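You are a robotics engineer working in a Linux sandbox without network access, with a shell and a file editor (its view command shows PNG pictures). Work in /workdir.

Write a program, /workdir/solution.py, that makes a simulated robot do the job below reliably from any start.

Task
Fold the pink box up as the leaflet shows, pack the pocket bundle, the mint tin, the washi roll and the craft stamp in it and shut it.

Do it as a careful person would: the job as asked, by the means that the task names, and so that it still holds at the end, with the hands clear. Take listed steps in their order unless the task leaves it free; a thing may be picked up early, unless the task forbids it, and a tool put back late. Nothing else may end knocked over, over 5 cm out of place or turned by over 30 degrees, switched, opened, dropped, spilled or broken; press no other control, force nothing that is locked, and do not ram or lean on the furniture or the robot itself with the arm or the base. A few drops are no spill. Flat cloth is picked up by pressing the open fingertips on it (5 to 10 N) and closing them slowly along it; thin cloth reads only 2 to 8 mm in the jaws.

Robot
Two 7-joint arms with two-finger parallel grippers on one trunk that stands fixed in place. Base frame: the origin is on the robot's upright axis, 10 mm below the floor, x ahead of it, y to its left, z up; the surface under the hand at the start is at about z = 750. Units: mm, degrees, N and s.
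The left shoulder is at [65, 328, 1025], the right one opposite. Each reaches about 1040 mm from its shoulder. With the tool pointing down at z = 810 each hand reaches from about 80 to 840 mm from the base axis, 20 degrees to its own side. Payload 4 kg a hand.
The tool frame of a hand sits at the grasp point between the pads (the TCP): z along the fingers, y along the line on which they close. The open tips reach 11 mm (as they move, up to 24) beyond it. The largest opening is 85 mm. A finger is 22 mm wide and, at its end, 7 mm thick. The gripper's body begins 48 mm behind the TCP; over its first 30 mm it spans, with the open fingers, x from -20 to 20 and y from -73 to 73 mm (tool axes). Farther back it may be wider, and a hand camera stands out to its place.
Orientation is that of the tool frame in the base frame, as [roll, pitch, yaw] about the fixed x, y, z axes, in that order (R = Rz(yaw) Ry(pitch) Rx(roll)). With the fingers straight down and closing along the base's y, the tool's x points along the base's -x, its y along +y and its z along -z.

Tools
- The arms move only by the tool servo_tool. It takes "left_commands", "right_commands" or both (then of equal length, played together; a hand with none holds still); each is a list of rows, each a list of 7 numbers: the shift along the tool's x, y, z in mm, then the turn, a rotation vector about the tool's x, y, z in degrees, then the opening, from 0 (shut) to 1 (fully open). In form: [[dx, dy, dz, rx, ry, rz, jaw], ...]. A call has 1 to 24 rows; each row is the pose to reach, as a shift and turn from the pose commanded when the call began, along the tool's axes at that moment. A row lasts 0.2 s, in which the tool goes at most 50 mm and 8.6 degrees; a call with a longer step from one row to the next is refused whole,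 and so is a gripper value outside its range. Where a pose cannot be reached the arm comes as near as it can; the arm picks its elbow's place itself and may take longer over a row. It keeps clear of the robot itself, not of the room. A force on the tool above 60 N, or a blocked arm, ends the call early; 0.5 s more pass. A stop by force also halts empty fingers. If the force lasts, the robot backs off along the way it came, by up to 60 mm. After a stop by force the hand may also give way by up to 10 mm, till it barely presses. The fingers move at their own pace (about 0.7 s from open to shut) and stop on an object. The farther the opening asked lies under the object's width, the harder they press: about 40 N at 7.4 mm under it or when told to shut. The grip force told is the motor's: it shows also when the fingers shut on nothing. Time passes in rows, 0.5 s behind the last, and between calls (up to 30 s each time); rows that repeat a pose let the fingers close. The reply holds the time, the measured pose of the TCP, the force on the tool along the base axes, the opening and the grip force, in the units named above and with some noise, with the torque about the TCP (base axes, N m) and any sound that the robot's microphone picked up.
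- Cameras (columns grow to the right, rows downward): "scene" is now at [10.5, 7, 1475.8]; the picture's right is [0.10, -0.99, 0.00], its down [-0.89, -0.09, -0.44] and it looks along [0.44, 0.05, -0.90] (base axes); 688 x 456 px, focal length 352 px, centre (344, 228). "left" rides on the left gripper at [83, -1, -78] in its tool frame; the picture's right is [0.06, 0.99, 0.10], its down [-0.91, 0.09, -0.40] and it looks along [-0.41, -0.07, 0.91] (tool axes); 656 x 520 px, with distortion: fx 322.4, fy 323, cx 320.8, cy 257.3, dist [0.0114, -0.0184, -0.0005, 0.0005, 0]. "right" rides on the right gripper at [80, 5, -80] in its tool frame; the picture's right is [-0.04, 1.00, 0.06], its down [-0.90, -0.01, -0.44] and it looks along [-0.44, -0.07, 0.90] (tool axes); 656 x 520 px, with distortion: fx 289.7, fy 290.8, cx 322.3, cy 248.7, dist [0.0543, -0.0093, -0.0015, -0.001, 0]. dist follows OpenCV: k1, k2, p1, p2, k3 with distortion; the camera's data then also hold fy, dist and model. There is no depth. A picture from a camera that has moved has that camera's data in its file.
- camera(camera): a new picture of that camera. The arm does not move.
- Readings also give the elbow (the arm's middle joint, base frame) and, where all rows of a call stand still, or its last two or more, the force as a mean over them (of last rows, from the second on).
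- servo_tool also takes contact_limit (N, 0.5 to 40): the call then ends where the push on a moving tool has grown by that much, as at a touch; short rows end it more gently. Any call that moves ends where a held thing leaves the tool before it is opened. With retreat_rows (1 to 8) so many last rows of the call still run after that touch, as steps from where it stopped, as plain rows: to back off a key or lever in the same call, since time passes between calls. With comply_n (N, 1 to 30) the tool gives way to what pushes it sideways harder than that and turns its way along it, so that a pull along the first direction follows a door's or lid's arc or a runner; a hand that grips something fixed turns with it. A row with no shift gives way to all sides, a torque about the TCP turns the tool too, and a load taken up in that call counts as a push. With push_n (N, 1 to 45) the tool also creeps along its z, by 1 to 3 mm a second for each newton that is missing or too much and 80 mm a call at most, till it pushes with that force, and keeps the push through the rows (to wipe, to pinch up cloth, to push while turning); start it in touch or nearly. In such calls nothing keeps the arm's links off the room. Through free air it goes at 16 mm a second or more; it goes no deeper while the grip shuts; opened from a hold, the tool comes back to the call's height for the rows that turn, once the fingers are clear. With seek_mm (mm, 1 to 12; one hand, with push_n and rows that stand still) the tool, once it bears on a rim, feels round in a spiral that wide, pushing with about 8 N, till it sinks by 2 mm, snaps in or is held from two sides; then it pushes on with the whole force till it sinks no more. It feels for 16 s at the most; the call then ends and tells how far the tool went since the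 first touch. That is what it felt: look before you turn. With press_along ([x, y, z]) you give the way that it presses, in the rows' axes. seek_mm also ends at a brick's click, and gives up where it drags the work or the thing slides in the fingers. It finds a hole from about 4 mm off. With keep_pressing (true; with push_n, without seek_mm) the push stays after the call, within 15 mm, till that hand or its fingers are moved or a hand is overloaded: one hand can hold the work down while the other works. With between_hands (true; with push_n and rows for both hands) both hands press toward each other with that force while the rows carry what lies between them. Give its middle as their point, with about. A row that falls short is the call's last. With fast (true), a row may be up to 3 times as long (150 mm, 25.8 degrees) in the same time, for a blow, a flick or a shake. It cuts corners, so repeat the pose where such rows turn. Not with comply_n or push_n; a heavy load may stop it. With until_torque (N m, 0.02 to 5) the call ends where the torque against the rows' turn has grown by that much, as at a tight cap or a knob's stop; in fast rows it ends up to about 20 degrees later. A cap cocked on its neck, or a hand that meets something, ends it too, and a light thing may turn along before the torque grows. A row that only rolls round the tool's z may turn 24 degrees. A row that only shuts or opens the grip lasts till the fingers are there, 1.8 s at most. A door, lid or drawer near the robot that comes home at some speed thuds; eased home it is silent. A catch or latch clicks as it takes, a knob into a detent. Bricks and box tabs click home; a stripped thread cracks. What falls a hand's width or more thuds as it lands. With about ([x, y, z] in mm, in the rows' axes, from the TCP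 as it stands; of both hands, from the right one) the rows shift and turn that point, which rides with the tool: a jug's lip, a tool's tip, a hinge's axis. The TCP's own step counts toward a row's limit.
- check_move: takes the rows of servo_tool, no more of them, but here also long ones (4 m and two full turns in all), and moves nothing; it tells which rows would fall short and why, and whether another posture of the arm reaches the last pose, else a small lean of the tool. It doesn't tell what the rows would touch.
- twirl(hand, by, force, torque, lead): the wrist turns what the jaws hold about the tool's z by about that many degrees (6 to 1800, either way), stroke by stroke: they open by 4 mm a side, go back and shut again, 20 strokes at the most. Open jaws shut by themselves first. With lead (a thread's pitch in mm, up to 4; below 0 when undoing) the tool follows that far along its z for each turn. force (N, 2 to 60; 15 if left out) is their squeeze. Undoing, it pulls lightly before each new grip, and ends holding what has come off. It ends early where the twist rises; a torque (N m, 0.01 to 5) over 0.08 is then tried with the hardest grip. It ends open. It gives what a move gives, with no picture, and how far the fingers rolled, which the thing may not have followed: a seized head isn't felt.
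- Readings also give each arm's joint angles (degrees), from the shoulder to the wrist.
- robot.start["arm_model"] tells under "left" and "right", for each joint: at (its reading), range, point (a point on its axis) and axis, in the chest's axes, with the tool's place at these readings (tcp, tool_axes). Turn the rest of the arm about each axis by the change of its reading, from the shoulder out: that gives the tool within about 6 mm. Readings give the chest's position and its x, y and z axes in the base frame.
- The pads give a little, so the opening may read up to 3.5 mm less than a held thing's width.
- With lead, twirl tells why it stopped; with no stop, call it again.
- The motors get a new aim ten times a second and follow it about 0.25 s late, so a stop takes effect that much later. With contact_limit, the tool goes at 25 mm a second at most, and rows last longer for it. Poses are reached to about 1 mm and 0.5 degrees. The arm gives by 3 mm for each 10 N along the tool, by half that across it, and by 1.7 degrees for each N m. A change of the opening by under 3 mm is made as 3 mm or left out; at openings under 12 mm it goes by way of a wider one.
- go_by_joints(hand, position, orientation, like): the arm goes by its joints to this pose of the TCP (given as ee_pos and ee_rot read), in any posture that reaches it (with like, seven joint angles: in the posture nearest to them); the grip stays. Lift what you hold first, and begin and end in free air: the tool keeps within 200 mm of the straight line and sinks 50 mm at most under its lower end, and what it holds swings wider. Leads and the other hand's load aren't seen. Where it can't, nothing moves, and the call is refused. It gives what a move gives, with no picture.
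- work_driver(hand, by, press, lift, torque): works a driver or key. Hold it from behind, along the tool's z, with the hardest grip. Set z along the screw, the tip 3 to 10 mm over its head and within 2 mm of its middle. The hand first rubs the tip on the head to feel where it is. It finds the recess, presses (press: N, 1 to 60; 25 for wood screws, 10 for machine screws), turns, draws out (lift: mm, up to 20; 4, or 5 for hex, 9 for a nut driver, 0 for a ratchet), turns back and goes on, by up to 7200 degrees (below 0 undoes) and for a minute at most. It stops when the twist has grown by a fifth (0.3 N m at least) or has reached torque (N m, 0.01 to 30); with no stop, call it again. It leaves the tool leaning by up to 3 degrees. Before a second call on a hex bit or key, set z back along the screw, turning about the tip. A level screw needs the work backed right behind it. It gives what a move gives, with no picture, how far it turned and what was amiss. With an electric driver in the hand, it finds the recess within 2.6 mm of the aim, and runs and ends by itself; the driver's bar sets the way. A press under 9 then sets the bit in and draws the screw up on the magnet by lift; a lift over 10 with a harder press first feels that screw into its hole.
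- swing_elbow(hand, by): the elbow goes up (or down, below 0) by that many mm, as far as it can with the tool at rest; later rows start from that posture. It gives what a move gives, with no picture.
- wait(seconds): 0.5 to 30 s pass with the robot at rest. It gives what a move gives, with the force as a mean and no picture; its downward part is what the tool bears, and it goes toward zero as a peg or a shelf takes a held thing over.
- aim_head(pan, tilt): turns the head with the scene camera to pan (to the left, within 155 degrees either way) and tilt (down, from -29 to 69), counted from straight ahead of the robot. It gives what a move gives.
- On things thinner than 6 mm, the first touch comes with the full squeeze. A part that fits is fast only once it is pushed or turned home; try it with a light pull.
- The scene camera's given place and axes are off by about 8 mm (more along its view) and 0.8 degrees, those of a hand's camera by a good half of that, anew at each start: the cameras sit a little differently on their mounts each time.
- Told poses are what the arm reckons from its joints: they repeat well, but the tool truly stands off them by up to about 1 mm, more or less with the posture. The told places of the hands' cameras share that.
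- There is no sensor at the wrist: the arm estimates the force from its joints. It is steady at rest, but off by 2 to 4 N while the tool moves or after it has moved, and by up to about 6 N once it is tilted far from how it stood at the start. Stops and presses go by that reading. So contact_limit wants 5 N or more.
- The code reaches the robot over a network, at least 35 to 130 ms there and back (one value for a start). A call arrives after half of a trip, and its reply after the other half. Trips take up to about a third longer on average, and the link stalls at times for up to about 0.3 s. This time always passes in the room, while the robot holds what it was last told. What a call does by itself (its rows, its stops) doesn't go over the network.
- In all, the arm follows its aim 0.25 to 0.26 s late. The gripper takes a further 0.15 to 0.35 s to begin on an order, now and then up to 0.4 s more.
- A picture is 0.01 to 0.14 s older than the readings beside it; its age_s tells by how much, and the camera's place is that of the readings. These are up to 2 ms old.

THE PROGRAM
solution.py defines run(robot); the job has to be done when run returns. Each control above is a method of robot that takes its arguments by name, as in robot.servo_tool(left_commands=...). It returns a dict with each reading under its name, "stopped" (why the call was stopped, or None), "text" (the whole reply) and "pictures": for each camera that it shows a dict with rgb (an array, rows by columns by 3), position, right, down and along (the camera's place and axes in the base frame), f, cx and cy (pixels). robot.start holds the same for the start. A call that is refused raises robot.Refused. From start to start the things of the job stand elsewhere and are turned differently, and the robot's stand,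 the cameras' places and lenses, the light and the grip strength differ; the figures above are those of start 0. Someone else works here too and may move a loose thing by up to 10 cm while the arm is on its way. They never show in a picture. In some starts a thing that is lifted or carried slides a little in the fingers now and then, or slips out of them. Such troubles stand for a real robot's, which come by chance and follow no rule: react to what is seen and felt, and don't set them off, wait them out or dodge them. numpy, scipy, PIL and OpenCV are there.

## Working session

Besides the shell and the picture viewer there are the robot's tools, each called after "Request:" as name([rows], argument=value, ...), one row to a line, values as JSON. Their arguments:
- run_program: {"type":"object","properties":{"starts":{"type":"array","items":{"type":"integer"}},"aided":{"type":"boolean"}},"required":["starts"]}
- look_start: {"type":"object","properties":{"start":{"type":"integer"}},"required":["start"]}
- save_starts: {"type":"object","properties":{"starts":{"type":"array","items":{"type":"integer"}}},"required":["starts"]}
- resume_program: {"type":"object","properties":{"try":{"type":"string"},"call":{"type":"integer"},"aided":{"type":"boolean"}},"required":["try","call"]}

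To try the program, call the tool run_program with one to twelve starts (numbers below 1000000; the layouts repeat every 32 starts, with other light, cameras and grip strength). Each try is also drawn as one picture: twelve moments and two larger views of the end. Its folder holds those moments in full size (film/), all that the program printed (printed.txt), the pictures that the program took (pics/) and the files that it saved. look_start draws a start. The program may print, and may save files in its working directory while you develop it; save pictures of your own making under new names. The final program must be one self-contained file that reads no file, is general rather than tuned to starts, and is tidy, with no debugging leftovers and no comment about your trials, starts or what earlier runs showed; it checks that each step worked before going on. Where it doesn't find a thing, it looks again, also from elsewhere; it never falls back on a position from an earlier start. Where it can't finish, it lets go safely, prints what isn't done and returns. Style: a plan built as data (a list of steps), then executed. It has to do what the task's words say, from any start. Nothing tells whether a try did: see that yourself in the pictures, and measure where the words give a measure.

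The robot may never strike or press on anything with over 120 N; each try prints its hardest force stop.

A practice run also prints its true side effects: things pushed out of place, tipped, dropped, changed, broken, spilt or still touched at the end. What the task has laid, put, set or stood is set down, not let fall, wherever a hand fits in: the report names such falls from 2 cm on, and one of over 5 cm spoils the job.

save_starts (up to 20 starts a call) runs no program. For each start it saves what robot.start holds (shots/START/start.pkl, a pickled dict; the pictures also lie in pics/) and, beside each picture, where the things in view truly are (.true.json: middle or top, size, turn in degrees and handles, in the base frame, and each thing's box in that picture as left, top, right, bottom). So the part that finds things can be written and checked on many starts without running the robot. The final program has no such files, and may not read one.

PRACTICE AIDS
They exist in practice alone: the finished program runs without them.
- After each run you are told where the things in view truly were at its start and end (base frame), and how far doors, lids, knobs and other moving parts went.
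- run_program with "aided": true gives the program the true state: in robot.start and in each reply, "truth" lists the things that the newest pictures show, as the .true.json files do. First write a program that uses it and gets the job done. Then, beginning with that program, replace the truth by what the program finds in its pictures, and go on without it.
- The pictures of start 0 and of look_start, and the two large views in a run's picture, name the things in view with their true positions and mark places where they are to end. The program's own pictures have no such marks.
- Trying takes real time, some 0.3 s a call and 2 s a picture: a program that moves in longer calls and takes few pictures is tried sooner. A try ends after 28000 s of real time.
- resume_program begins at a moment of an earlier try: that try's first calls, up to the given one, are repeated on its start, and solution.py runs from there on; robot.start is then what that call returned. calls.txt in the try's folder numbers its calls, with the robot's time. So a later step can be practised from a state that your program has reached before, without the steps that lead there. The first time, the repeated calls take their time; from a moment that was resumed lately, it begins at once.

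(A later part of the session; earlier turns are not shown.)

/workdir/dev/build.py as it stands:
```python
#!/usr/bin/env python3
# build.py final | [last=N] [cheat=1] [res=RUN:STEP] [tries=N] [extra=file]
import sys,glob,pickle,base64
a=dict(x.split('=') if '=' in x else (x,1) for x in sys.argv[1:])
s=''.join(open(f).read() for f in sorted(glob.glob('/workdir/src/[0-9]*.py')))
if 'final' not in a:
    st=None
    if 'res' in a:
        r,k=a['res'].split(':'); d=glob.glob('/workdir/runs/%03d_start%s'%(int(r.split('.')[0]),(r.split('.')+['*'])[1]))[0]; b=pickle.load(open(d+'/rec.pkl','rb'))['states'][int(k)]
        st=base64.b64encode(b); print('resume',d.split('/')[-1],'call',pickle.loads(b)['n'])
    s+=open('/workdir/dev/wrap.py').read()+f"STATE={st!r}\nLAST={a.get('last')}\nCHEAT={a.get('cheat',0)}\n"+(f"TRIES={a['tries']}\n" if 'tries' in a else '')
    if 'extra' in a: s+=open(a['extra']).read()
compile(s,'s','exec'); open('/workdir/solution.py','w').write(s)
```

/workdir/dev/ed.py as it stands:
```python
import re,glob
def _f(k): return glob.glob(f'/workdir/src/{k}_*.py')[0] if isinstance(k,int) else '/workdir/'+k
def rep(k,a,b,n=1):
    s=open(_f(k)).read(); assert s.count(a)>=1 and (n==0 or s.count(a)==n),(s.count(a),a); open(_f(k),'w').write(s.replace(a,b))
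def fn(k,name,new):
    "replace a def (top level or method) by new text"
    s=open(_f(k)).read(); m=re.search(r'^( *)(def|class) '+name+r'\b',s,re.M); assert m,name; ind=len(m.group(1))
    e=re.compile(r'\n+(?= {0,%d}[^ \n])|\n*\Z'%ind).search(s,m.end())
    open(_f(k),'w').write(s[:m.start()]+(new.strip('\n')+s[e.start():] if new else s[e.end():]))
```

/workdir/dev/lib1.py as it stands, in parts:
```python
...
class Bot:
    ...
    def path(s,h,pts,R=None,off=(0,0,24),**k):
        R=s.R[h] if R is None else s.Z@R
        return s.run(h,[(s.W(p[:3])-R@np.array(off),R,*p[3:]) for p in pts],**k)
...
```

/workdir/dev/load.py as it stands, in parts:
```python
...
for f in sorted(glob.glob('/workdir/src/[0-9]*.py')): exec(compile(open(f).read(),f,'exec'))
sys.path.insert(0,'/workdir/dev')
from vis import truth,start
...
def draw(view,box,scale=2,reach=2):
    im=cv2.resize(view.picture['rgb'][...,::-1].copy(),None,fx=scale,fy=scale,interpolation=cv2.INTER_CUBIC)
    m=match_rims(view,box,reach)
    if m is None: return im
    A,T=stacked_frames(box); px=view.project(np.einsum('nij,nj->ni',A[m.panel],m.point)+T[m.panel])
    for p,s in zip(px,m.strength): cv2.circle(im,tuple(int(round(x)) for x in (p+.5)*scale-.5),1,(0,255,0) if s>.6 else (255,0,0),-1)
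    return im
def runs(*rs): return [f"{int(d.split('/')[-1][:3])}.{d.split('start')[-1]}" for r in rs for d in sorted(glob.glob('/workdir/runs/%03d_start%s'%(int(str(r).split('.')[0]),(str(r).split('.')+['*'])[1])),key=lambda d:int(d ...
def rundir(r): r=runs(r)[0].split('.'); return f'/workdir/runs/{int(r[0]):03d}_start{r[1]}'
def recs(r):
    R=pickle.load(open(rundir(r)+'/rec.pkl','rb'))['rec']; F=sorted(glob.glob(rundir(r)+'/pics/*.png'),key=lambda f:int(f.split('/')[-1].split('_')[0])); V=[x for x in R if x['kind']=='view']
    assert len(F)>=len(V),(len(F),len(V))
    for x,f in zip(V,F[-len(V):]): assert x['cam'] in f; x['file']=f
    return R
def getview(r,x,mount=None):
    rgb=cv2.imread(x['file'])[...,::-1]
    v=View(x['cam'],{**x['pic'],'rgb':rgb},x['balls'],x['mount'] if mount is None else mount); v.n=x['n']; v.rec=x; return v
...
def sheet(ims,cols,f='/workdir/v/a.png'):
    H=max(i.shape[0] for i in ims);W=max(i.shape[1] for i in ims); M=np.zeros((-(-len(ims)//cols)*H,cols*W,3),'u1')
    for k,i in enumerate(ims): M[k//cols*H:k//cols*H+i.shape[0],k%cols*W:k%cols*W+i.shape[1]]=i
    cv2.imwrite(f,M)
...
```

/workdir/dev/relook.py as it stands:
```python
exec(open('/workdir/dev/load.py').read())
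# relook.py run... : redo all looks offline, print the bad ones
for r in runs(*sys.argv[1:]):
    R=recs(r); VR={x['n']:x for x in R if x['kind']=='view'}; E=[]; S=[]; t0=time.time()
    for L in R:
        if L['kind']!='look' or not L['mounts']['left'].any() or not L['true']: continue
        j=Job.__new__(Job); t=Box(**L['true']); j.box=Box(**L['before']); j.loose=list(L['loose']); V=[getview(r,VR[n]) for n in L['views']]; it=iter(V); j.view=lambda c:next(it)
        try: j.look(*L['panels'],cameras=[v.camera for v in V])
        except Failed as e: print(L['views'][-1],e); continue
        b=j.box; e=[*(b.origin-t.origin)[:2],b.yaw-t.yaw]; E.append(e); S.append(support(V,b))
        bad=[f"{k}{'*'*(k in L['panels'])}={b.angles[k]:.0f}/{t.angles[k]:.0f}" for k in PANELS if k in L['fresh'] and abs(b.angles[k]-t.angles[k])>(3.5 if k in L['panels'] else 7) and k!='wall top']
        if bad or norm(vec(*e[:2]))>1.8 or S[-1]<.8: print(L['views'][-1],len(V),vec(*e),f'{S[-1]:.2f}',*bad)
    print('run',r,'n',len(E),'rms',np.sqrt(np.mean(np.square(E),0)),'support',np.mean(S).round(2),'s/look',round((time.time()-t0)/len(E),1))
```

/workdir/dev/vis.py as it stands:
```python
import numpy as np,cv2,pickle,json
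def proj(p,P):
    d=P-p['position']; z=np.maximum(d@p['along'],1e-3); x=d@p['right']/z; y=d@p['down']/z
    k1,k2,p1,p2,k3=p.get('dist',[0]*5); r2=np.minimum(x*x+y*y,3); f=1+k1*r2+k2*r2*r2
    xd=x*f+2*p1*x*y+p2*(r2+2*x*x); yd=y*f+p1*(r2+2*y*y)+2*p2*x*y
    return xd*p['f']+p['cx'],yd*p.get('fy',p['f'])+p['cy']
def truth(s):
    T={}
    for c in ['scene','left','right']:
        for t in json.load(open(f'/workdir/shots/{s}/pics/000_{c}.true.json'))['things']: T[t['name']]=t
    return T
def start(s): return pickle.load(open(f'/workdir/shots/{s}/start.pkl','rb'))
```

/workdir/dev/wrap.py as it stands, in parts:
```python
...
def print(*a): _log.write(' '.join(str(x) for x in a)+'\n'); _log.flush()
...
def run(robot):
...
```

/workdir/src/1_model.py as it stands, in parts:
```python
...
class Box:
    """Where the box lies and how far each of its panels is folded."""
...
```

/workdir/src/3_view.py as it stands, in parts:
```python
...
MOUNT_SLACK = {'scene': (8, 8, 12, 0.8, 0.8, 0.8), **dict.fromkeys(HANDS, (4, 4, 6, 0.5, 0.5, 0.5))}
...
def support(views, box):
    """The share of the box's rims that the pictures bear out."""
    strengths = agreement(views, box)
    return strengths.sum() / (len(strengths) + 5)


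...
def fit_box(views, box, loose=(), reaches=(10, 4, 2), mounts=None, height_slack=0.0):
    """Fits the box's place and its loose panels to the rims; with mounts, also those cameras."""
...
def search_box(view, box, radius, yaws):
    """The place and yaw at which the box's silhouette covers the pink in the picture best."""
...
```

Request:
run_program(starts=[1,2,5,6,10,18,19,22], aided=true)

```text
start 1: the program ran to its end; ended at 200 s after 84 calls; force stops 0; side effects: none; picture: runs/053_start1/film.png
truly, at the start (base frame, mm): pink box middle [500.0, -233.0, 733.0], turned 175.0 degrees; pocket bundle middle [634.0, 112.0, 740.0], turned 150.0 degrees; pink box inside top [500.0, -235.0, 734.0], turned 175.0 degrees; mint tin middle [549.0, 152.0, 742.0], turned -10.0 degrees; washi roll middle [578.0, 209.0, 741.0], turned 1.0 degrees; craft stamp middle [660.0, 173.0, 741.0], turned 116.0 degrees; pink box right side middle [394.0, -224.0, 733.0], turned to -0.0 degrees (shut 90.0, open 0.0); pink box front wall middle [509.0, -133.0, 733.0], turned to -0.0 degrees (shut 90.0, open 0.0); pink box back wall middle [491.0, -334.0, 733.0], turned to -0.0 degrees (shut 90.0, open 0.0); pink box left side middle [606.0, -243.0, 733.0], turned to -0.0 degrees (shut 90.0, open 0.0); pink box wall top middle [512.0, -105.0, 733.0], turned to -0.0 degrees (shut 90.0, open 0.0); pink box right front ear middle [404.0, -122.0, 733.0], turned to -0.0 degrees (shut 90.0, open 0.0); pink box right back ear middle [386.0, -324.0, 733.0], turned to 0.0 degrees (shut 90.0, open 0.0); pink box left front ear middle [615.0, -141.0, 733.0], turned to -0.0 degrees (shut 90.0, open 0.0); pink box left back ear middle [597.0, -343.0, 733.0],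 turned to 0.0 degrees (shut 90.0, open 0.0); pink box inner wall middle [514.0, -77.0, 733.0], turned to 0.0 degrees (shut 90.0, open 0.0)
truly, at the end (base frame, mm): pink box middle [530.0, -153.0, 733.0], turned -180.0 degrees; pocket bundle middle [634.0, 112.0, 740.0], turned 150.0 degrees; pink box inside top [530.0, -154.0, 734.0], turned -180.0 degrees; mint tin middle [549.0, 152.0, 742.0], turned -10.0 degrees; washi roll middle [578.0, 209.0, 741.0], turned 1.0 degrees; craft stamp middle [660.0, 173.0, 741.0], turned 116.0 degrees; pink box right lid wing middle [435.0, -353.0, 733.0], turned to 0.1 degrees (shut 90.0, open 0.0); pink box right back ear middle [424.0, -254.0, 733.0], turned to 0.0 degrees (shut 90.0, open 0.0); pink box lid middle [531.0, -350.0, 733.0], turned to -0.0 degrees (shut 90.0, open 0.0); pink box lid flap middle [531.0, -441.0, 733.0], turned to 0.0 degrees (shut 90.0, open 0.0); pink box back wall middle [530.0, -254.0, 733.0], turned to -0.0 degrees (shut 90.0, open 0.0); pink box right side middle [424.0, -153.0, 733.0], turned to 0.0 degrees (shut 90.0, open 0.0); pink box left lid wing middle [626.0, -353.0, 733.0], turned to 0.1 degrees (shut 90.0, open 0.0)
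truly, parts that move: pink box right side turns from 90 (shut) to 0 (open) degrees: -0 at the start, -0 to -0 on the way, 0 at the end; pink box front wall turns from 90 (shut) to 0 (open) degrees: -0 at the start, -0 to -0 on the way, 0 at the end; pink box back wall turns from 90 (shut) to 0 (open) degrees: -0 at the start, -0 to -0 on the way, -0 at the end; pink box left side turns from 90 (shut) to 0 (open) degrees: -0 at the start, -0 to -0 on the way, 0 at the end; pink box wall top turns from 90 (shut) to 0 (open) degrees: -0 at the start, -0 to -0 on the way, -0 at the end; pink box right front ear turns from 90 (shut) to 0 (open) degrees: -0 at the start, -0 to -0 on the way, 0 at the end; pink box right back ear turns from 90 (shut) to 0 (open) degrees: 0 at the start, 0 to 0 on the way, 0 at the end; pink box left front ear turns from 90 (shut) to 0 (open) degrees: -0 at the start, -0 to -0 on the way, 0 at the end

start 2: the program ran to its end; ended at 109 s after 54 calls; force stops 0; side effects: none; picture: runs/053_start2/film.png
truly, at the start (base frame, mm): pink box middle [463.0, -190.0, 740.0], turned 171.0 degrees; pocket bundle middle [404.0, 48.0, 747.0], turned -103.0 degrees; pink box inside top [463.0, -192.0, 742.0], turned 171.0 degrees; mint tin middle [572.0, 114.0, 749.0], turned 20.0 degrees; washi roll middle [404.0, 153.0, 748.0], turned -8.0 degrees; craft stamp middle [566.0, 209.0, 749.0], turned 55.0 degrees; pink box front wall middle [479.0, -90.0, 740.0], turned to -0.0 degrees (shut 90.0, open 0.0); pink box right side middle [358.0, -173.0, 740.0], turned to -0.0 degrees (shut 90.0, open 0.0); pink box wall top middle [484.0, -63.0, 740.0], turned to -0.0 degrees (shut 90.0, open 0.0); pink box right front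 ear middle [375.0, -72.0, 740.0], turned to -0.0 degrees (shut 90.0, open 0.0); pink box inner wall middle [488.0, -35.0, 740.0], turned to 0.0 degrees (shut 90.0, open 0.0); pink box left side middle [568.0, -207.0, 740.0], turned to -0.0 degrees (shut 90.0, open 0.0); pink box back wall middle [446.0, -290.0, 740.0], turned to -0.0 degrees (shut 90.0, open 0.0); pink box left front ear middle [584.0, -106.0, 740.0], turned to -0.0 degrees (shut 90.0, open 0.0); pink box right back ear middle [342.0, -272.0, 740.0], turned to 0.0 degrees (shut 90.0, open 0.0); pink box left back ear middle [551.0, -307.0, 740.0], turned to 0.0 degrees (shut 90.0, open 0.0)
truly, at the end (base frame, mm): pink box middle [455.0, -189.0, 740.0], turned -178.0 degrees; pocket bundle middle [404.0, 48.0, 747.0], turned -103.0 degrees; pink box inside top [455.0, -191.0, 742.0], turned -178.0 degrees; mint tin middle [572.0, 114.0, 749.0], turned 20.0 degrees; washi roll middle [404.0, 153.0, 748.0], turned -8.0 degrees; craft stamp middle [566.0, 209.0, 749.0], turned 55.0 degrees; pink box inner wall middle [449.0, -32.0, 740.0], turned to 0.0 degrees (shut 90.0, open 0.0); pink box left front ear middle [557.0, -83.0, 740.0], turned to 0.0 degrees (shut 90.0, open 0.0); pink box wall top middle [450.0, -60.0, 740.0], turned to -0.1 degrees (shut 90.0, open 0.0); pink box front wall middle [451.0, -88.0, 740.0], turned to 0.0 degrees (shut 90.0, open 0.0); pink box right lid wing middle [367.0, -393.0, 740.0], turned to 0.1 degrees (shut 90.0, open 0.0); pink box right back ear middle [353.0, -294.0, 740.0], turned to 0.0 degrees (shut 90.0, open 0.0); pink box lid middle [463.0, -386.0, 740.0], turned to 0.0 degrees (shut 90.0, open 0.0); pink box back wall middle [459.0, -290.0, 740.0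], turned to -0.0 degrees (shut 90.0, open 0.0); pink box right front ear middle [345.0, -91.0, 740.0], turned to 0.0 degrees (shut 90.0, open 0.0); pink box lid flap middle [466.0, -477.0, 740.0], turned to 0.0 degrees (shut 90.0, open 0.0)
truly, parts that move: pink box front wall turns from 90 (shut) to 0 (open) degrees: -0 at the start, -0 to -0 on the way, 0 at the end; pink box right side turns from 90 (shut) to 0 (open) degrees: -0 at the start, -0 to -0 on the way, 0 at the end; pink box wall top turns from 90 (shut) to 0 (open) degrees: -0 at the start, -0.1 to -0 on the way, -0.1 at the end; pink box right front ear turns from 90 (shut) to 0 (open) degrees: -0 at the start, -0 to -0 on the way, 0 at the end; pink box inner wall turns from 90 (shut) to 0 (open) degrees: 0 at the start, 0 to 0.1 on the way, 0 at the end; pink box left side turns from 90 (shut) to 0 (open) degrees: -0 at the start, -0 to -0 on the way, 0 at the end; pink box back wall turns from 90 (shut) to 0 (open) degrees: -0 at the start, -0 to -0 on the way, -0 at the end; pink box left front ear turns from 90 (shut) to 0 (open) degrees: -0 at the start, -0 to -0 on the way, 0 at the end

start 5: the program ran to its end; ended at 197 s after 85 calls; force stops 0; side effects: none; picture: runs/053_start5/film.png
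truly, at the start (base frame, mm): pink box middle [615.0, -256.0, 733.0], turned -145.0 degrees; pocket bundle middle [473.0, 251.0, 741.0], turned -123.0 degrees; pink box inside top [616.0, -257.0, 735.0], turned -145.0 degrees; mint tin middle [600.0, 157.0, 741.0], turned 5.0 degrees; washi roll middle [621.0, 269.0, 741.0], turned 7.0 degrees; craft stamp middle [513.0, 135.0, 742.0], turned 91.0 degrees; pink box right front ear middle [469.0, -234.0, 733.0], turned to -0.0 degrees (shut 90.0, open 0.0); pink box inner wall middle [524.0, -128.0, 733.0], turned to 0.0 degrees (shut 90.0, open 0.0); pink box wall top middle [540.0, -151.0, 733.0], turned to -0.0 degrees (shut 90.0, open 0.0); pink box front wall middle [556.0, -173.0, 733.0], turned to -0.0 degrees (shut 90.0, open 0.0); pink box right side middle [528.0, -317.0, 733.0], turned to -0.0 degrees (shut 90.0, open 0.0); pink box left front ear middle [642.0, -111.0, 733.0], turned to -0.0 degrees (shut 90.0, open 0.0); pink box left side middle [701.0, -194.0, 733.0], turned to -0.0 degrees (shut 90.0, open 0.0); pink box right back ear middle [587.0, -399.0, 733.0], turned to 0.0 degrees (shut 90.0, open 0.0)
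truly, at the end (base frame, mm): pink box middle [550.0, -112.0, 733.0], turned -173.0 degrees; pocket bundle middle [473.0, 251.0, 741.0], turned -123.0 degrees; pink box inside top [550.0, -114.0, 735.0], turned -173.0 degrees; mint tin middle [600.0, 157.0, 741.0], turned 5.0 degrees; washi roll middle [621.0, 269.0, 741.0], turned 7.0 degrees; craft stamp middle [513.0, 135.0, 742.0], turned 91.0 degrees; pink box right lid wing middle [480.0, -323.0, 733.0], turned to 0.1 degrees (shut 90.0, open 0.0); pink box right back ear middle [457.0, -225.0, 733.0], turned to 0.0 degrees (shut 90.0, open 0.0); pink box lid middle [574.0, -308.0, 733.0], turned to -0.0 degrees (shut 90.0, open 0.0); pink box lid flap middle [586.0, -398.0, 733.0], turned to 0.1 degrees (shut 90.0, open 0.0); pink box back wall middle [562.0, -213.0, 733.0], turned to 0.0 degrees (shut 90.0, open 0.0); pink box right side middle [444.0, -125.0, 733.0], turned to 0.0 degrees (shut 90.0, open 0.0)
truly, parts that move: pink box right front ear turns from 90 (shut) to 0 (open) degrees: -0 at the start, -0 to -0 on the way, 0 at the end; pink box inner wall turns from 90 (shut) to 0 (open) degrees: 0 at the start, 0 to 0.1 on the way, 0 at the end; pink box wall top turns from 90 (shut) to 0 (open) degrees: -0 at the start, -0.1 to -0 on the way, -0 at the end; pink box front wall turns from 90 (shut) to 0 (open) degrees: -0 at the start, -0 to -0 on the way, 0 at the end; pink box right side turns from 90 (shut) to 0 (open) degrees: -0 at the start, -0 to -0 on the way, 0 at the end; pink box left front ear turns from 90 (shut) to 0 (open) degrees: -0 at the start, -0 to -0 on the way, 0 at the end; pink box left side turns from 90 (shut) to 0 (open) degrees: -0 at the start, -0 to -0 on the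 way, 0 at the end; pink box right back ear turns from 90 (shut) to 0 (open) degrees: 0 at the start, 0 to 0 on the way, 0 at the end

start 6: the program ran to its end; ended at 109 s after 54 calls; force stops 0; side effects: none; picture: runs/053_start6/film.png
truly, at the start (base frame, mm): pink box middle [439.0, -292.0, 738.0], turned -158.0 degrees; pocket bundle middle [461.0, 177.0, 746.0], turned -142.0 degrees; pink box inside top [439.0, -294.0, 740.0], turned -158.0 degrees; mint tin middle [571.0, 196.0, 747.0], turned 1.0 degrees; washi roll middle [552.0, 74.0, 746.0], turned -32.0 degrees; craft stamp middle [395.0, 41.0, 747.0], turned -97.0 degrees; pink box left side middle [537.0, -253.0, 738.0], turned to -0.0 degrees (shut 90.0, open 0.0); pink box left front ear middle [499.0, -158.0, 738.0], turned to -0.0 degrees (shut 90.0, open 0.0); pink box front wall middle [401.0, -198.0, 738.0], turned to -0.0 degrees (shut 90.0, open 0.0); pink box wall top middle [391.0, -172.0, 738.0], turned to -0.0 degrees (shut 90.0, open 0.0); pink box left back ear middle [574.0, -347.0, 738.0], turned to 0.0 degrees (shut 90.0, open 0.0); pink box inner wall middle [381.0, -147.0, 738.0], turned to 0.0 degrees (shut 90.0, open 0.0); pink box back wall middle [476.0, -386.0, 738.0], turned to -0.0 degrees (shut 90.0, open 0.0); pink box right side middle [340.0, -332.0, 738.0], turned to -0.0 degrees (shut 90.0, open 0.0); pink box right front ear middle [302.0, -236.0, 738.0], turned to -0.0 degrees (shut 90.0, open 0.0); pink box right back ear middle [378.0, -425.0, 738.0], turned to 0.0 degrees (shut 90.0, open 0.0)
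truly, at the end (base frame, mm): pink box middle [437.0, -230.0, 738.0], turned 174.0 degrees; pocket bundle middle [461.0, 177.0, 746.0], turned -142.0 degrees; pink box inside top [437.0, -232.0, 740.0], turned 174.0 degrees; mint tin middle [571.0, 196.0, 747.0], turned 1.0 degrees; craft stamp middle [395.0, 41.0, 747.0], turned -97.0 degrees; pink box inner wall middle [453.0, -74.0, 738.0], turned to -0.1 degrees (shut 90.0, open 0.0); pink box wall top middle [450.0, -101.0, 738.0], turned to -0.1 degrees (shut 90.0, open 0.0); pink box right front ear middle [342.0, -117.0, 738.0], turned to 0.0 degrees (shut 90.0, open 0.0); pink box front wall middle [448.0, -129.0, 738.0], turned to 0.1 degrees (shut 90.0, open 0.0); pink box left front ear middle [553.0, -139.0, 738.0], turned to 0.0 degrees (shut 90.0, open 0.0); pink box right side middle [331.0, -219.0, 738.0], turned to 0.0 degrees (shut 90.0, open 0.0); pink box left side middle [542.0, -241.0, 738.0], turned to 0.0 degrees (shut 90.0, open 0.0); pink box back wall middle [426.0, -331.0, 738.0], turned to -0.0 degrees (shut 90.0, open 0.0); pink box lid middle [416.0, -426.0, 738.0], turned to 0.0 degrees (shut 90.0, open 0.0); pink box right lid wing middle [320.0, -419.0, 738.0], turned to 0.1 degrees (shut 90.0, open 0.0); pink box right back ear middle [321.0, -319.0, 738.0], turned to 0.0 degrees (shut 90.0, open 0.0)
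truly, parts that move: pink box left side turns from 90 (shut) to 0 (open) degrees: -0 at the start, -0 to -0 on the way, 0 at the end; pink box left front ear turns from 90 (shut) to 0 (open) degrees: -0 at the start, -0 to -0 on the way, 0 at the end; pink box front wall turns from 90 (shut) to 0 (open) degrees: -0 at the start, -0 to 0.1 on the way, 0.1 at the end; pink box wall top turns from 90 (shut) to 0 (open) degrees: -0 at the start, -0.1 to -0 on the way, -0.1 at the end; pink box left back ear turns from 90 (shut) to 0 (open) degrees: 0 at the start, 0 to 0 on the way, 0 at the end; pink box inner wall turns from 90 (shut) to 0 (open) degrees: 0 at the start, -0.1 to 0 on the way, -0.1 at the end; pink box back wall turns from 90 (shut) to 0 (open) degrees: -0 at the start, -0 to -0 on the way, -0 at the end; pink box right side turns from 90 (shut) to 0 (open) degrees: -0 at the start, -0 to -0 on the way, 0 at the end

start 10: the program ran to its end; ended at 130 s after 62 calls; force stops 0; side effects: none; picture: runs/053_start10/film.png
truly, at the start (base frame, mm): pink box middle [427.0, -374.0, 739.0], turned 145.0 degrees; pocket bundle middle [474.0, 161.0, 747.0], turned 111.0 degrees; pink box inside top [426.0, -376.0, 740.0], turned 145.0 degrees; mint tin middle [378.0, 113.0, 747.0], turned -22.0 degrees; washi roll middle [382.0, 7.0, 747.0], turned 20.0 degrees; craft stamp middle [474.0, 54.0, 747.0], turned -89.0 degrees; pink box front wall middle [485.0, -292.0, 739.0], turned to -0.0 degrees (shut 90.0, open 0.0); pink box wall top middle [501.0, -269.0, 739.0], turned to -0.0 degrees (shut 90.0, open 0.0); pink box right front ear middle [399.0, -230.0, 739.0], turned to -0.0 degrees (shut 90.0, open 0.0); pink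 box inner wall middle [517.0, -246.0, 739.0], turned to -0.0 degrees (shut 90.0, open 0.0); pink box right side middle [340.0, -313.0, 739.0], turned to 0.0 degrees (shut 90.0, open 0.0); pink box left front ear middle [572.0, -352.0, 739.0], turned to -0.0 degrees (shut 90.0, open 0.0); pink box left side middle [514.0, -436.0, 739.0], turned to -0.0 degrees (shut 90.0, open 0.0); pink box back wall middle [368.0, -457.0, 739.0], turned to -0.0 degrees (shut 90.0, open 0.0); pink box right back ear middle [282.0, -396.0, 739.0], turned to 0.0 degrees (shut 90.0, open 0.0); pink box left back ear middle [455.0, -518.0, 739.0], turned to 0.0 degrees (shut 90.0, open 0.0)
truly, at the end (base frame, mm): pink box middle [429.0, -243.0, 739.0], turned -175.0 degrees; pocket bundle middle [474.0, 161.0, 747.0], turned 111.0 degrees; pink box inside top [429.0, -244.0, 740.0], turned -175.0 degrees; mint tin middle [378.0, 113.0, 747.0], turned -22.0 degrees; washi roll middle [382.0, 7.0, 747.0], turned 20.0 degrees; craft stamp middle [474.0, 54.0, 747.0], turned -89.0 degrees; pink box inner wall middle [415.0, -87.0, 739.0], turned to 0.0 degrees (shut 90.0, open 0.0); pink box wall top middle [417.0, -114.0, 739.0], turned to -0.0 degrees (shut 90.0, open 0.0); pink box left front ear middle [525.0, -131.0, 739.0], turned to 0.0 degrees (shut 90.0, open 0.0); pink box front wall middle [420.0, -142.0, 739.0], turned to 0.0 degrees (shut 90.0, open 0.0); pink box right front ear middle [314.0, -150.0, 739.0], turned to 0.0 degrees (shut 90.0, open 0.0); pink box left side middle [535.0, -233.0, 739.0], turned to 0.0 degrees (shut 90.0, open 0.0); pink box right side middle [323.0, -252.0, 739.0], turned to 0.0 degrees (shut 90.0, open 0.0); pink box right back ear middle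 [333.0, -352.0, 739.0], turned to 0.0 degrees (shut 90.0, open 0.0); pink box back wall middle [438.0, -343.0, 739.0], turned to -0.0 degrees (shut 90.0, open 0.0); leaflet middle [755.0, -181.0, 870.0], turned -81.0 degrees
truly, parts that move: pink box front wall turns from 90 (shut) to 0 (open) degrees: -0 at the start, -0 to 0.1 on the way, 0 at the end; pink box wall top turns from 90 (shut) to 0 (open) degrees: -0 at the start, -0.1 to -0 on the way, -0 at the end; pink box right front ear turns from 90 (shut) to 0 (open) degrees: -0 at the start, -0 to -0 on the way, 0 at the end; pink box inner wall turns from 90 (shut) to 0 (open) degrees: -0 at the start, -0.2 to -0 on the way, 0 at the end; pink box right side turns from 90 (shut) to 0 (open) degrees: 0 at the start, 0 to 0 on the way, 0 at the end; pink box left front ear turns from 90 (shut) to 0 (open) degrees: -0 at the start, -0 to -0 on the way, 0 at the end; pink box left side turns from 90 (shut) to 0 (open) degrees: -0 at the start, -0 to -0 on the way, 0 at the end; pink box back wall turns from 90 (shut) to 0 (open) degrees: -0 at the start, -0 to -0 on the way, -0 at the end

start 18: the program ran to its end; ended at 140 s after 68 calls; force stops 0; side effects: none; picture: runs/053_start18/film.png
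truly, at the start (base frame, mm): pink box middle [416.0, -175.0, 748.0], turned 136.0 degrees; pocket bundle middle [453.0, 220.0, 756.0], turned 31.0 degrees; pink box inside top [414.0, -177.0, 749.0], turned 136.0 degrees; mint tin middle [403.0, 104.0, 757.0], turned -10.0 degrees; washi roll middle [539.0, 145.0, 756.0], turned 4.0 degrees; craft stamp middle [533.0, 240.0, 756.0], turned 89.0 degrees; pink box left back ear middle [421.0, -322.0, 748.0], turned to 0.0 degrees (shut 90.0, open 0.0); pink box left side middle [492.0, -250.0, 748.0], turned to -0.0 degrees (shut 90.0, open 0.0); leaflet middle [698.0, -199.0, 879.0], turned -95.0 degrees; pink box left lid wing middle [344.0, -386.0, 748.0], turned to 0.0 degrees (shut 90.0, open 0.0); pink box left front ear middle [563.0, -176.0, 748.0], turned to -0.0 degrees (shut 90.0, open 0.0); pink box back wall middle [345.0, -248.0, 748.0], turned to -0.0 degrees (shut 90.0, open 0.0); pink box lid middle [278.0, -316.0, 748.0], turned to -0.0 degrees (shut 90.0, open 0.0); pink box front wall middle [486.0, -103.0, 748.0], turned to -0.0 degrees (shut 90.0, open 0.0); pink box wall top middle [506.0, -83.0, 748.0], turned to -0.0 degrees (shut 90.0, open 0.0); pink box inner wall middle [525.0, -63.0, 748.0], turned to 0.0 degrees (shut 90.0, open 0.0)
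truly, at the end (base frame, mm): pink box middle [384.0, -142.0, 748.0], turned 173.0 degrees; pocket bundle middle [453.0, 220.0, 756.0], turned 31.0 degrees; pink box inside top [384.0, -144.0, 749.0], turned 173.0 degrees; mint tin middle [403.0, 104.0, 757.0], turned -10.0 degrees; washi roll middle [539.0, 145.0, 756.0], turned 4.0 degrees; craft stamp middle [533.0, 240.0, 756.0], turned 89.0 degrees; pink box inner wall middle [404.0, 13.0, 748.0], turned to 0.0 degrees (shut 90.0, open 0.0); pink box wall top middle [400.0, -14.0, 748.0], turned to -0.0 degrees (shut 90.0, open 0.0); pink box left front ear middle [502.0, -54.0, 748.0], turned to 0.0 degrees (shut 90.0, open 0.0); pink box front wall middle [397.0, -42.0, 748.0], turned to 0.0 degrees (shut 90.0, open 0.0); pink box lid middle [360.0, -338.0, 748.0], turned to 0.0 degrees (shut 90.0, open 0.0); pink box lid flap middle [349.0, -429.0, 748.0], turned to 0.1 degrees (shut 90.0, open 0.0); pink box left lid wing middle [455.0, -353.0, 748.0], turned to 0.1 degrees (shut 90.0, open 0.0); pink box right front ear middle [292.0, -28.0, 748.0], turned to 0.0 degrees (shut 90.0, open 0.0); pink box right lid wing middle [265.0, -329.0, 748.0], turned to 0.1 degrees (shut 90.0, open 0.0); pink box back wall middle [372.0, -243.0, 748.0], turned to -0.0 degrees (shut 90.0, open 0.0)
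truly, parts that move: pink box left back ear turns from 90 (shut) to 0 (open) degrees: 0 at the start, 0 to 0 on the way, 0 at the end; pink box left side turns from 90 (shut) to 0 (open) degrees: -0 at the start, -0 to -0 on the way, 0 at the end; pink box left lid wing turns from 90 (shut) to 0 (open) degrees: 0 at the start, 0 to 0.1 on the way, 0.1 at the end; pink box left front ear turns from 90 (shut) to 0 (open) degrees: -0 at the start, -0 to -0 on the way, 0 at the end; pink box back wall turns from 90 (shut) to 0 (open) degrees: -0 at the start, -0 to -0 on the way, -0 at the end; pink box lid turns from 90 (shut) to 0 (open) degrees: -0 at the start, -0 to -0 on the way, 0 at the end; pink box front wall turns from 90 (shut) to 0 (open) degrees: -0 at the start, -0 to -0 on the way, 0 at the end; pink box wall top turns from 90 (shut) to 0 (open) degrees: -0 at the start, -0.1 to -0 on the way, -0 at the end

start 19: the program ran to its end; ended at 113 s after 54 calls; force stops 0; side effects: none; picture: runs/053_start19/film.png
truly, at the start (base frame, mm): pink box middle [527.0, -198.0, 740.0], turned -172.0 degrees; pocket bundle middle [489.0, 51.0, 748.0], turned -89.0 degrees; pink box inside top [527.0, -199.0, 742.0], turned -172.0 degrees; mint tin middle [459.0, 198.0, 748.0], turned -20.0 degrees; washi roll middle [556.0, 186.0, 748.0], turned 3.0 degrees; craft stamp middle [557.0, 80.0, 749.0], turned -87.0 degrees; pink box front wall middle [513.0, -97.0, 740.0], turned to -0.0 degrees (shut 90.0, open 0.0); pink box right side middle [422.0, -212.0, 740.0], turned to -0.0 degrees (shut 90.0, open 0.0); pink box wall top middle [509.0, -70.0, 740.0], turned to -0.0 degrees (shut 90.0, open 0.0); pink box left side middle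 [632.0, -183.0, 740.0], turned to -0.0 degrees (shut 90.0, open 0.0); pink box back wall middle [541.0, -298.0, 740.0], turned to -0.0 degrees (shut 90.0, open 0.0); pink box right front ear middle [408.0, -111.0, 740.0], turned to -0.0 degrees (shut 90.0, open 0.0); pink box inner wall middle [505.0, -42.0, 740.0], turned to 0.0 degrees (shut 90.0, open 0.0); pink box left front ear middle [618.0, -81.0, 740.0], turned to -0.0 degrees (shut 90.0, open 0.0); pink box right back ear middle [436.0, -312.0, 740.0], turned to 0.0 degrees (shut 90.0, open 0.0); pink box left back ear middle [646.0, -283.0, 740.0], turned to 0.0 degrees (shut 90.0, open 0.0)
truly, at the end (base frame, mm): pink box middle [474.0, -182.0, 740.0], turned -180.0 degrees; pocket bundle middle [489.0, 51.0, 748.0], turned -89.0 degrees; pink box inside top [474.0, -184.0, 742.0], turned -180.0 degrees; mint tin middle [459.0, 198.0, 748.0], turned -20.0 degrees; washi roll middle [556.0, 186.0, 748.0], turned 3.0 degrees; craft stamp middle [557.0, 80.0, 749.0], turned -87.0 degrees; pink box inner wall middle [474.0, -26.0, 740.0], turned to 0.1 degrees (shut 90.0, open 0.0); pink box wall top middle [474.0, -53.0, 740.0], turned to -0.1 degrees (shut 90.0, open 0.0); pink box left front ear middle [580.0, -80.0, 740.0], turned to 0.0 degrees (shut 90.0, open 0.0); pink box front wall middle [474.0, -81.0, 740.0], turned to 0.0 degrees (shut 90.0, open 0.0); pink box right front ear middle [368.0, -80.0, 740.0], turned to 0.0 degrees (shut 90.0, open 0.0); pink box left side middle [581.0, -182.0, 740.0], turned to 0.0 degrees (shut 90.0, open 0.0); pink box right side middle [368.0, -183.0, 740.0], turned to 0.0 degrees (shut 90.0, open 0.0); pink box right lid wing middle [379.0, -383.0, 740.0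], turned to 0.1 degrees (shut 90.0, open 0.0); pink box right back ear middle [369.0, -283.0, 740.0], turned to 0.0 degrees (shut 90.0, open 0.0); pink box lid middle [475.0, -380.0, 740.0], turned to -0.0 degrees (shut 90.0, open 0.0)
truly, parts that move: pink box front wall turns from 90 (shut) to 0 (open) degrees: -0 at the start, -0 to -0 on the way, 0 at the end; pink box right side turns from 90 (shut) to 0 (open) degrees: -0 at the start, -0 to -0 on the way, 0 at the end; pink box wall top turns from 90 (shut) to 0 (open) degrees: -0 at the start, -0.1 to -0 on the way, -0.1 at the end; pink box left side turns from 90 (shut) to 0 (open) degrees: -0 at the start, -0 to -0 on the way, 0 at the end; pink box back wall turns from 90 (shut) to 0 (open) degrees: -0 at the start, -0 to -0 on the way, -0 at the end; pink box right front ear turns from 90 (shut) to 0 (open) degrees: -0 at the start, -0 to -0 on the way, 0 at the end; pink box inner wall turns from 90 (shut) to 0 (open) degrees: 0 at the start, 0 to 0.1 on the way, 0.1 at the end; pink box left front ear turns from 90 (shut) to 0 (open) degrees: -0 at the start, -0 to -0 on the way, 0 at the end

start 22: the program ran to its end; ended at 197 s after 85 calls; force stops 0; side effects: none; picture: runs/053_start22/film.png
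truly, at the start (base frame, mm): pink box middle [467.0, -257.0, 738.0], turned -160.0 degrees; pocket bundle middle [568.0, 218.0, 746.0], turned 97.0 degrees; pink box inside top [467.0, -259.0, 739.0], turned -160.0 degrees; mint tin middle [567.0, 91.0, 746.0], turned 19.0 degrees; washi roll middle [458.0, 91.0, 745.0], turned -10.0 degrees; craft stamp middle [505.0, 218.0, 746.0], turned 68.0 degrees; pink box left side middle [566.0, -220.0, 738.0], turned to -0.0 degrees (shut 90.0, open 0.0); pink box front wall middle [431.0, -162.0, 738.0], turned to -0.0 degrees (shut 90.0, open 0.0); pink box left front ear middle [530.0, -124.0, 738.0], turned to -0.0 degrees (shut 90.0, open 0.0); pink box wall top middle [421.0, -136.0, 738.0], turned to -0.0 degrees (shut 90.0, open 0.0); pink box inner wall middle [412.0, -111.0, 738.0], turned to 0.0 degrees (shut 90.0, open 0.0); pink box back wall middle [502.0, -352.0, 738.0], turned to -0.0 degrees (shut 90.0, open 0.0); pink box left back ear middle [601.0, -315.0, 738.0], turned to 0.0 degrees (shut 90.0, open 0.0); pink box right side middle [367.0, -295.0, 738.0], turned to -0.0 degrees (shut 90.0, open 0.0); pink box right front ear middle [331.0, -199.0, 738.0], turned to -0.0 degrees (shut 90.0, open 0.0); pink box right back ear middle [403.0, -389.0, 738.0], turned to 0.0 degrees (shut 90.0, open 0.0)
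truly, at the end (base frame, mm): pink box middle [443.0, -165.0, 738.0], turned 175.0 degrees; pocket bundle middle [568.0, 218.0, 746.0], turned 97.0 degrees; pink box inside top [443.0, -166.0, 739.0], turned 175.0 degrees; mint tin middle [567.0, 91.0, 746.0], turned 19.0 degrees; washi roll middle [458.0, 91.0, 745.0], turned -10.0 degrees; craft stamp middle [505.0, 218.0, 746.0], turned 68.0 degrees; pink box lid middle [426.0, -361.0, 738.0], turned to 0.0 degrees (shut 90.0, open 0.0); pink box right lid wing middle [330.0, -356.0, 738.0], turned to 0.1 degrees (shut 90.0, open 0.0); pink box lid flap middle [418.0, -452.0, 738.0], turned to 0.0 degrees (shut 90.0, open 0.0); pink box back wall middle [434.0, -266.0, 738.0], turned to -0.0 degrees (shut 90.0, open 0.0); pink box right back ear middle [329.0, -256.0, 738.0], turned to 0.0 degrees (shut 90.0, open 0.0); pink box left lid wing middle [521.0, -373.0, 738.0], turned to 0.0 degrees (shut 90.0, open 0.0); pink box left back ear middle [540.0, -274.0, 738.0], turned to 0.0 degrees (shut 90.0, open 0.0); pink box right side middle [338.0, -155.0, 738.0], turned to 0.0 degrees (shut 90.0, open 0.0); pink box left side middle [549.0, -174.0, 738.0], turned to 0.0 degrees (shut 90.0, open 0.0)
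truly, parts that move: pink box left side turns from 90 (shut) to 0 (open) degrees: -0 at the start, -0 to -0 on the way, 0 at the end; pink box front wall turns from 90 (shut) to 0 (open) degrees: -0 at the start, -0 to -0 on the way, 0 at the end; pink box left front ear turns from 90 (shut) to 0 (open) degrees: -0 at the start, -0 to -0 on the way, 0 at the end; pink box wall top turns from 90 (shut) to 0 (open) degrees: -0 at the start, -0.1 to -0 on the way, -0.1 at the end; pink box inner wall turns from 90 (shut) to 0 (open) degrees: 0 at the start, 0 to 0.1 on the way, 0.1 at the end; pink box back wall turns from 90 (shut) to 0 (open) degrees: -0 at the start, -0 to -0 on the way, -0 at the end; pink box left back ear turns from 90 (shut) to 0 (open) degrees: 0 at the start, 0 to 0 on the way, 0 at the end; pink box right side turns from 90 (shut) to 0 (open) degrees: -0 at the start, -0 to -0 on the way, 0 at the end
```

```bash
cd /workdir; dev/L -s 53 54 55 56 57 58 59 60 | grep -v '^== [01] \|== end' | cut -c1-110
```

```text
--- /workdir/runs/053_start1
/workdir/runs/053_start10
/workdir/runs/053_start18
/workdir/runs/053_start19
/workdir/runs/053_start2
/workdir/runs/053_start22
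/workdir/runs/053_start5
/workdir/runs/053_start6
/workdir/runs/053_start6/log.txt:== 0 park_arms #0 t=0 [480,-150,745]0.0 e[41.4,142.2,8.2,-22.0] 
/workdir/runs/053_start6/log.txt:== 1 find_blank #5 t=23 [480,-150,745]0.0 e[41.4,142.2,8.2,-22.0] 
/workdir/runs/053_start6/log.txt:  look #8 t=24 [432,-272,742]22.6 s1.00 e[-6.5,19.8,5.5,0.6] 
/workdir/runs/053_start6/log.txt:== 2 slide_blank near #8 t=24 [432,-272,742]22.6 s1.00 e[-6.5,19.8,5.5,0.6] 
/workdir/runs/053_start6/log.txt:  look #15 t=45 [432,-212,736]-5.4 s1.00 e[-4.5,17.7,-0.4,0.6] 
/workdir/runs/053_start6/log.txt:== 3 calibrate_cameras #15 t=45 [432,-212,736]-5.4 s1.00 e[-4.5,17.7,-0.4,0.6
/workdir/runs/053_start6/log.txt:  look #38 t=95 [437,-229,736]-6.1 s1.00 e[-0.3,0.6,-0.3,-0.1] 
/workdir/runs/053_start6/log.txt:== 4 closeups #38 t=95 [437,-229,736]-6.1 s1.00 e[-0.3,0.6,-0.3,-0.1] 
--- 
--- 
--- 
--- 
--- 
--- 
--- grep: /workdir/runs/053_start1: Is a directory
grep: /workdir/runs/053_start10: Is a directory
grep: /workdir/runs/053_start18: Is a directory
grep: /workdir/runs/053_start19: Is a directory
grep: /workdir/runs/053_start2: Is a directory
grep: /workdir/runs/053_start22: Is a directory
grep: /workdir/runs/053_start5: Is a directory
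ls: cannot access '/workdir/runs/054_*': No such file or directory
grep: /log.txt: No such file or directory
ls: cannot access '/workdir/runs/055_*': No such file or directory
grep: /log.txt: No such file or directory
ls: cannot access '/workdir/runs/056_*': No such file or directory
grep: /log.txt: No such file or directory
ls: cannot access '/workdir/runs/057_*': No such file or directory
grep: /log.txt: No such file or directory
ls: cannot access '/workdir/runs/058_*': No such file or directory
grep: /log.txt: No such file or directory
ls: cannot access '/workdir/runs/059_*': No such file or directory
grep: /log.txt: No such file or directory
ls: cannot access '/workdir/runs/060_*': No such file or directory
grep: /log.txt: No such file or directory
```

```bash
cd /workdir && cat > dev/L <<'EOF'
#!/bin/bash
# L run[.start] [from-step [to-step]] : detail ; L -s run[.start]... : summary ; L -f run : failures and notes only
dirs(){ r=${1%%.*}; s='*'; [[ $1 == *.* ]] && s=${1##*.}; ls -dv /workdir/runs/$(printf %03d $r)_start$s; }
if [ "$1" = -s ]; then shift; for r in "$@"; do for d in $(dirs $r); do echo "--- ${d##*/}"; grep -v '^    \.\|^done' $d/log.txt | sed 's/^\(== [0-9][^#]*\)#.*/\1/' | cut -c1-170; done; done
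elif [ "$1" = -f ]; then shift; for r in "$@"; do for d in $(dirs $r); do echo "--- ${d##*/}"; awk '/^== [0-9]/{k=$2;next} /^    \.|^done|^  look|^== end|^  thing|heard: click/{next} {print k": "$0}' $d/log.txt | cut -c1-150; done; done
else d=$(dirs $1); awk -v a=${2:-0} -v b=${3:-${2:-99}} '/^== [0-9]/{k=$2} k>=a&&k<=b' $d/log.txt | cut -c1-170; fi
EOF
python3 - <<'EOF'
import sys; sys.path.insert(0,'/workdir/dev')
from ed import *
rep('dev/load.py',"def rundir(r): return glob.glob(f'/workdir/runs/{int(r):03d}_*')[0]","""def runs(*rs): return [f"{int(d.split('/')[-1][:3])}.{d.split('start')[-1]}" for r in rs for d in sorted(glob.glob('/workdir/runs/%03d_start%s'%(int(str(r).split('.')[0]),(str(r).split('.')+['*'])[1])),key=lambda d:int(d.split('start')[-1]))]
def rundir(r): r=runs(r)[0].split('.'); return f'/workdir/runs/{int(r[0]):03d}_start{r[1]}'""")
rep('dev/build.py',"d=glob.glob(f'/workdir/runs/{int(r):03d}_*')[0]","d=glob.glob('/workdir/runs/%03d_start%s'%(int(r.split('.')[0]),(r.split('.')+['*'])[1]))[0]")
rep('dev/relook.py',"[a for a in sys.argv[1:] if a.isdigit()]","runs(*sys.argv[1:])")
EOF
dev/L -f 53; dev/L -s 53.1 53.5 53.22 | grep look; for s in 2 10 18 19; do dev/L -s 53.$s | grep look | tail -1; done
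```

```text
--- 053_start1
3: check the cameras: the cameras don't agree
3: check the cameras: the cameras don't agree
3: check the cameras: the cameras don't agree
3: NOT DONE: check the cameras; close
--- 053_start2
--- 053_start5
3: check the cameras: the cameras don't agree
3: check the cameras: the cameras don't agree
3: check the cameras: the cameras don't agree
3: NOT DONE: check the cameras; close
--- 053_start6
--- 053_start10
--- 053_start18
--- 053_start19
--- 053_start22
3: check the cameras: the cameras don't agree
3: check the cameras: the cameras don't agree
3: check the cameras: the cameras don't agree
3: NOT DONE: check the cameras; close
  look #8 t=25 [517,-230,738]-5.6 s1.00 e[17.0,3.4,6.9,-0.6] 
  look #15 t=44 [551,-154,731]-0.3 s1.00 e[21.5,-1.1,-0.2,-0.3] 
  look #8 t=26 [622,-259,733]36.2 s1.00 e[7.9,-2.9,1.6,1.2] 
  look #16 t=49 [557,-116,731]8.0 s1.00 e[7.2,-4.0,-0.3,1.0] 
  look #8 t=26 [479,-269,745]20.5 s1.00 e[12.0,-11.9,8.8,0.5] 
  look #16 t=49 [461,-179,735]-5.2 s1.00 e[17.1,-15.0,-0.8,-0.2] 
  look #38 t=92 [455,-189,738]1.9 s1.00 e[-0.3,0.1,-0.4,-0.1] 
  look #46 t=116 [429,-242,737]4.8 s1.00 e[-0.5,0.5,-0.4,-0.2] 
  look #52 t=125 [384,-143,746]-7.6 s1.00 e[-0.1,-1.3,0.0,-0.6] 
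  look #38 t=97 [474,-182,739]-0.0 s1.00 e[-0.0,0.6,-0.2,-0.0] 
```

```bash
cd /workdir && cat > /tmp/c1.py <<'EOF'
exec(open('/workdir/dev/load.py').read())
ims=[]
for r in runs(53):
    V=[x for x in recs(r) if x['kind']=='view']; i=[k for k,x in enumerate(V) if x['cam']!='scene'][0]
    views=[getview(r,x) for x in V[i:i+6]]; scene=getview(r,V[i+6]); b0=Box(**V[i+6]['box'])
    mounts={c:np.zeros(6) for c in MOUNT_SLACK}
    s=search_box(views[-1], b0, 160, range(-45, 46, 3))
    box = fit_box(views, s, reaches=(15, 8))
    box = fit_box(views, box, reaches=(12, 6, 3, 2), mounts=mounts)
    seen = fit_box([scene], search_box(scene, box, 80, range(-6, 7, 2)))
    mounts['scene'][:3] += (box.origin - seen.origin) @ scene.axes
    box = fit_box(views + [scene], box, reaches=(10, 4, 2), mounts=mounts)
    T=V[i+6]['T']['pink box']
    print(r,T['centre'],T['yaw'],'search',s.origin,round(s.yaw),'fit',box.origin,round(box.yaw,1),[round(support([v],box),2) for v in views+[scene]])
    if r in('53.1','53.5','53.22'): ims+=[draw(views[-1],s,1),draw(views[0],box,1)]
sheet(ims[::2]+ims[1::2],3)
EOF
python3 /tmp/c1.py | sed 's/np.float64//g'
```

```text
53.1 [529.0, -152.0, 733.0] -180.0 search [ 391.4 -121.6  731.3] -45 fit [ 436.5 -109.3  731.3] -48.9 [(0.18), (0.11), (0.12), (0.17), (0.17), (0.16), (0.36)]
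53.2 [455.0, -189.0, 740.0] -178.0 search [ 454.5 -187.5  738.3] 2 fit [ 455.1 -189.   738.3] 1.8 [(0.94), (0.94), (0.94), (0.95), (0.95), (0.97), (0.97)]
53.5 [550.0, -112.0, 733.0] -173.0 search [ 397.1 -116.1  731.4] -37 fit [444.3 -81.4 731.4] -39.5 [(0.13), (0.2), (0.15), (0.27), (0.2), (0.2), (0.17)]
53.6 [437.0, -230.0, 738.0] 174.0 search [ 440.5 -232.3  736.5] -5 fit [ 436.9 -229.5  736.5] -6.2 [(0.94), (0.92), (0.93), (0.94), (0.94), (0.95), (0.97)]
53.10 [429.0, -243.0, 739.0] -175.0 search [ 423.8 -242.5  736.9] 5 fit [ 428.6 -242.3  736.9] 4.8 [(0.95), (0.94), (0.96), (0.95), (0.95), (0.96), (0.97)]
53.18 [384.0, -142.0, 748.0] 173.0 search [ 386.9 -140.7  746.3] -8 fit [ 384.  -143.4  746.3] -7.6 [(0.95), (0.93), (0.94), (0.94), (0.94), (0.96), (0.97)]
53.19 [474.0, -182.0, 740.0] -180.0 search [ 473.8 -179.3  738.5] 0 fit [ 474.6 -181.9  738.5] -0.1 [(0.95), (0.94), (0.97), (0.94), (0.94), (0.97), (0.97)]
53.22 [443.0, -164.0, 738.0] 175.0 search [ 620.6 -227.4  735.8] 4 fit [ 610.7 -235.3  735.8] -0.6 [(0.2), (0.09), (0.13), (0.06), (0.06), (0.12), (0.1)]
```

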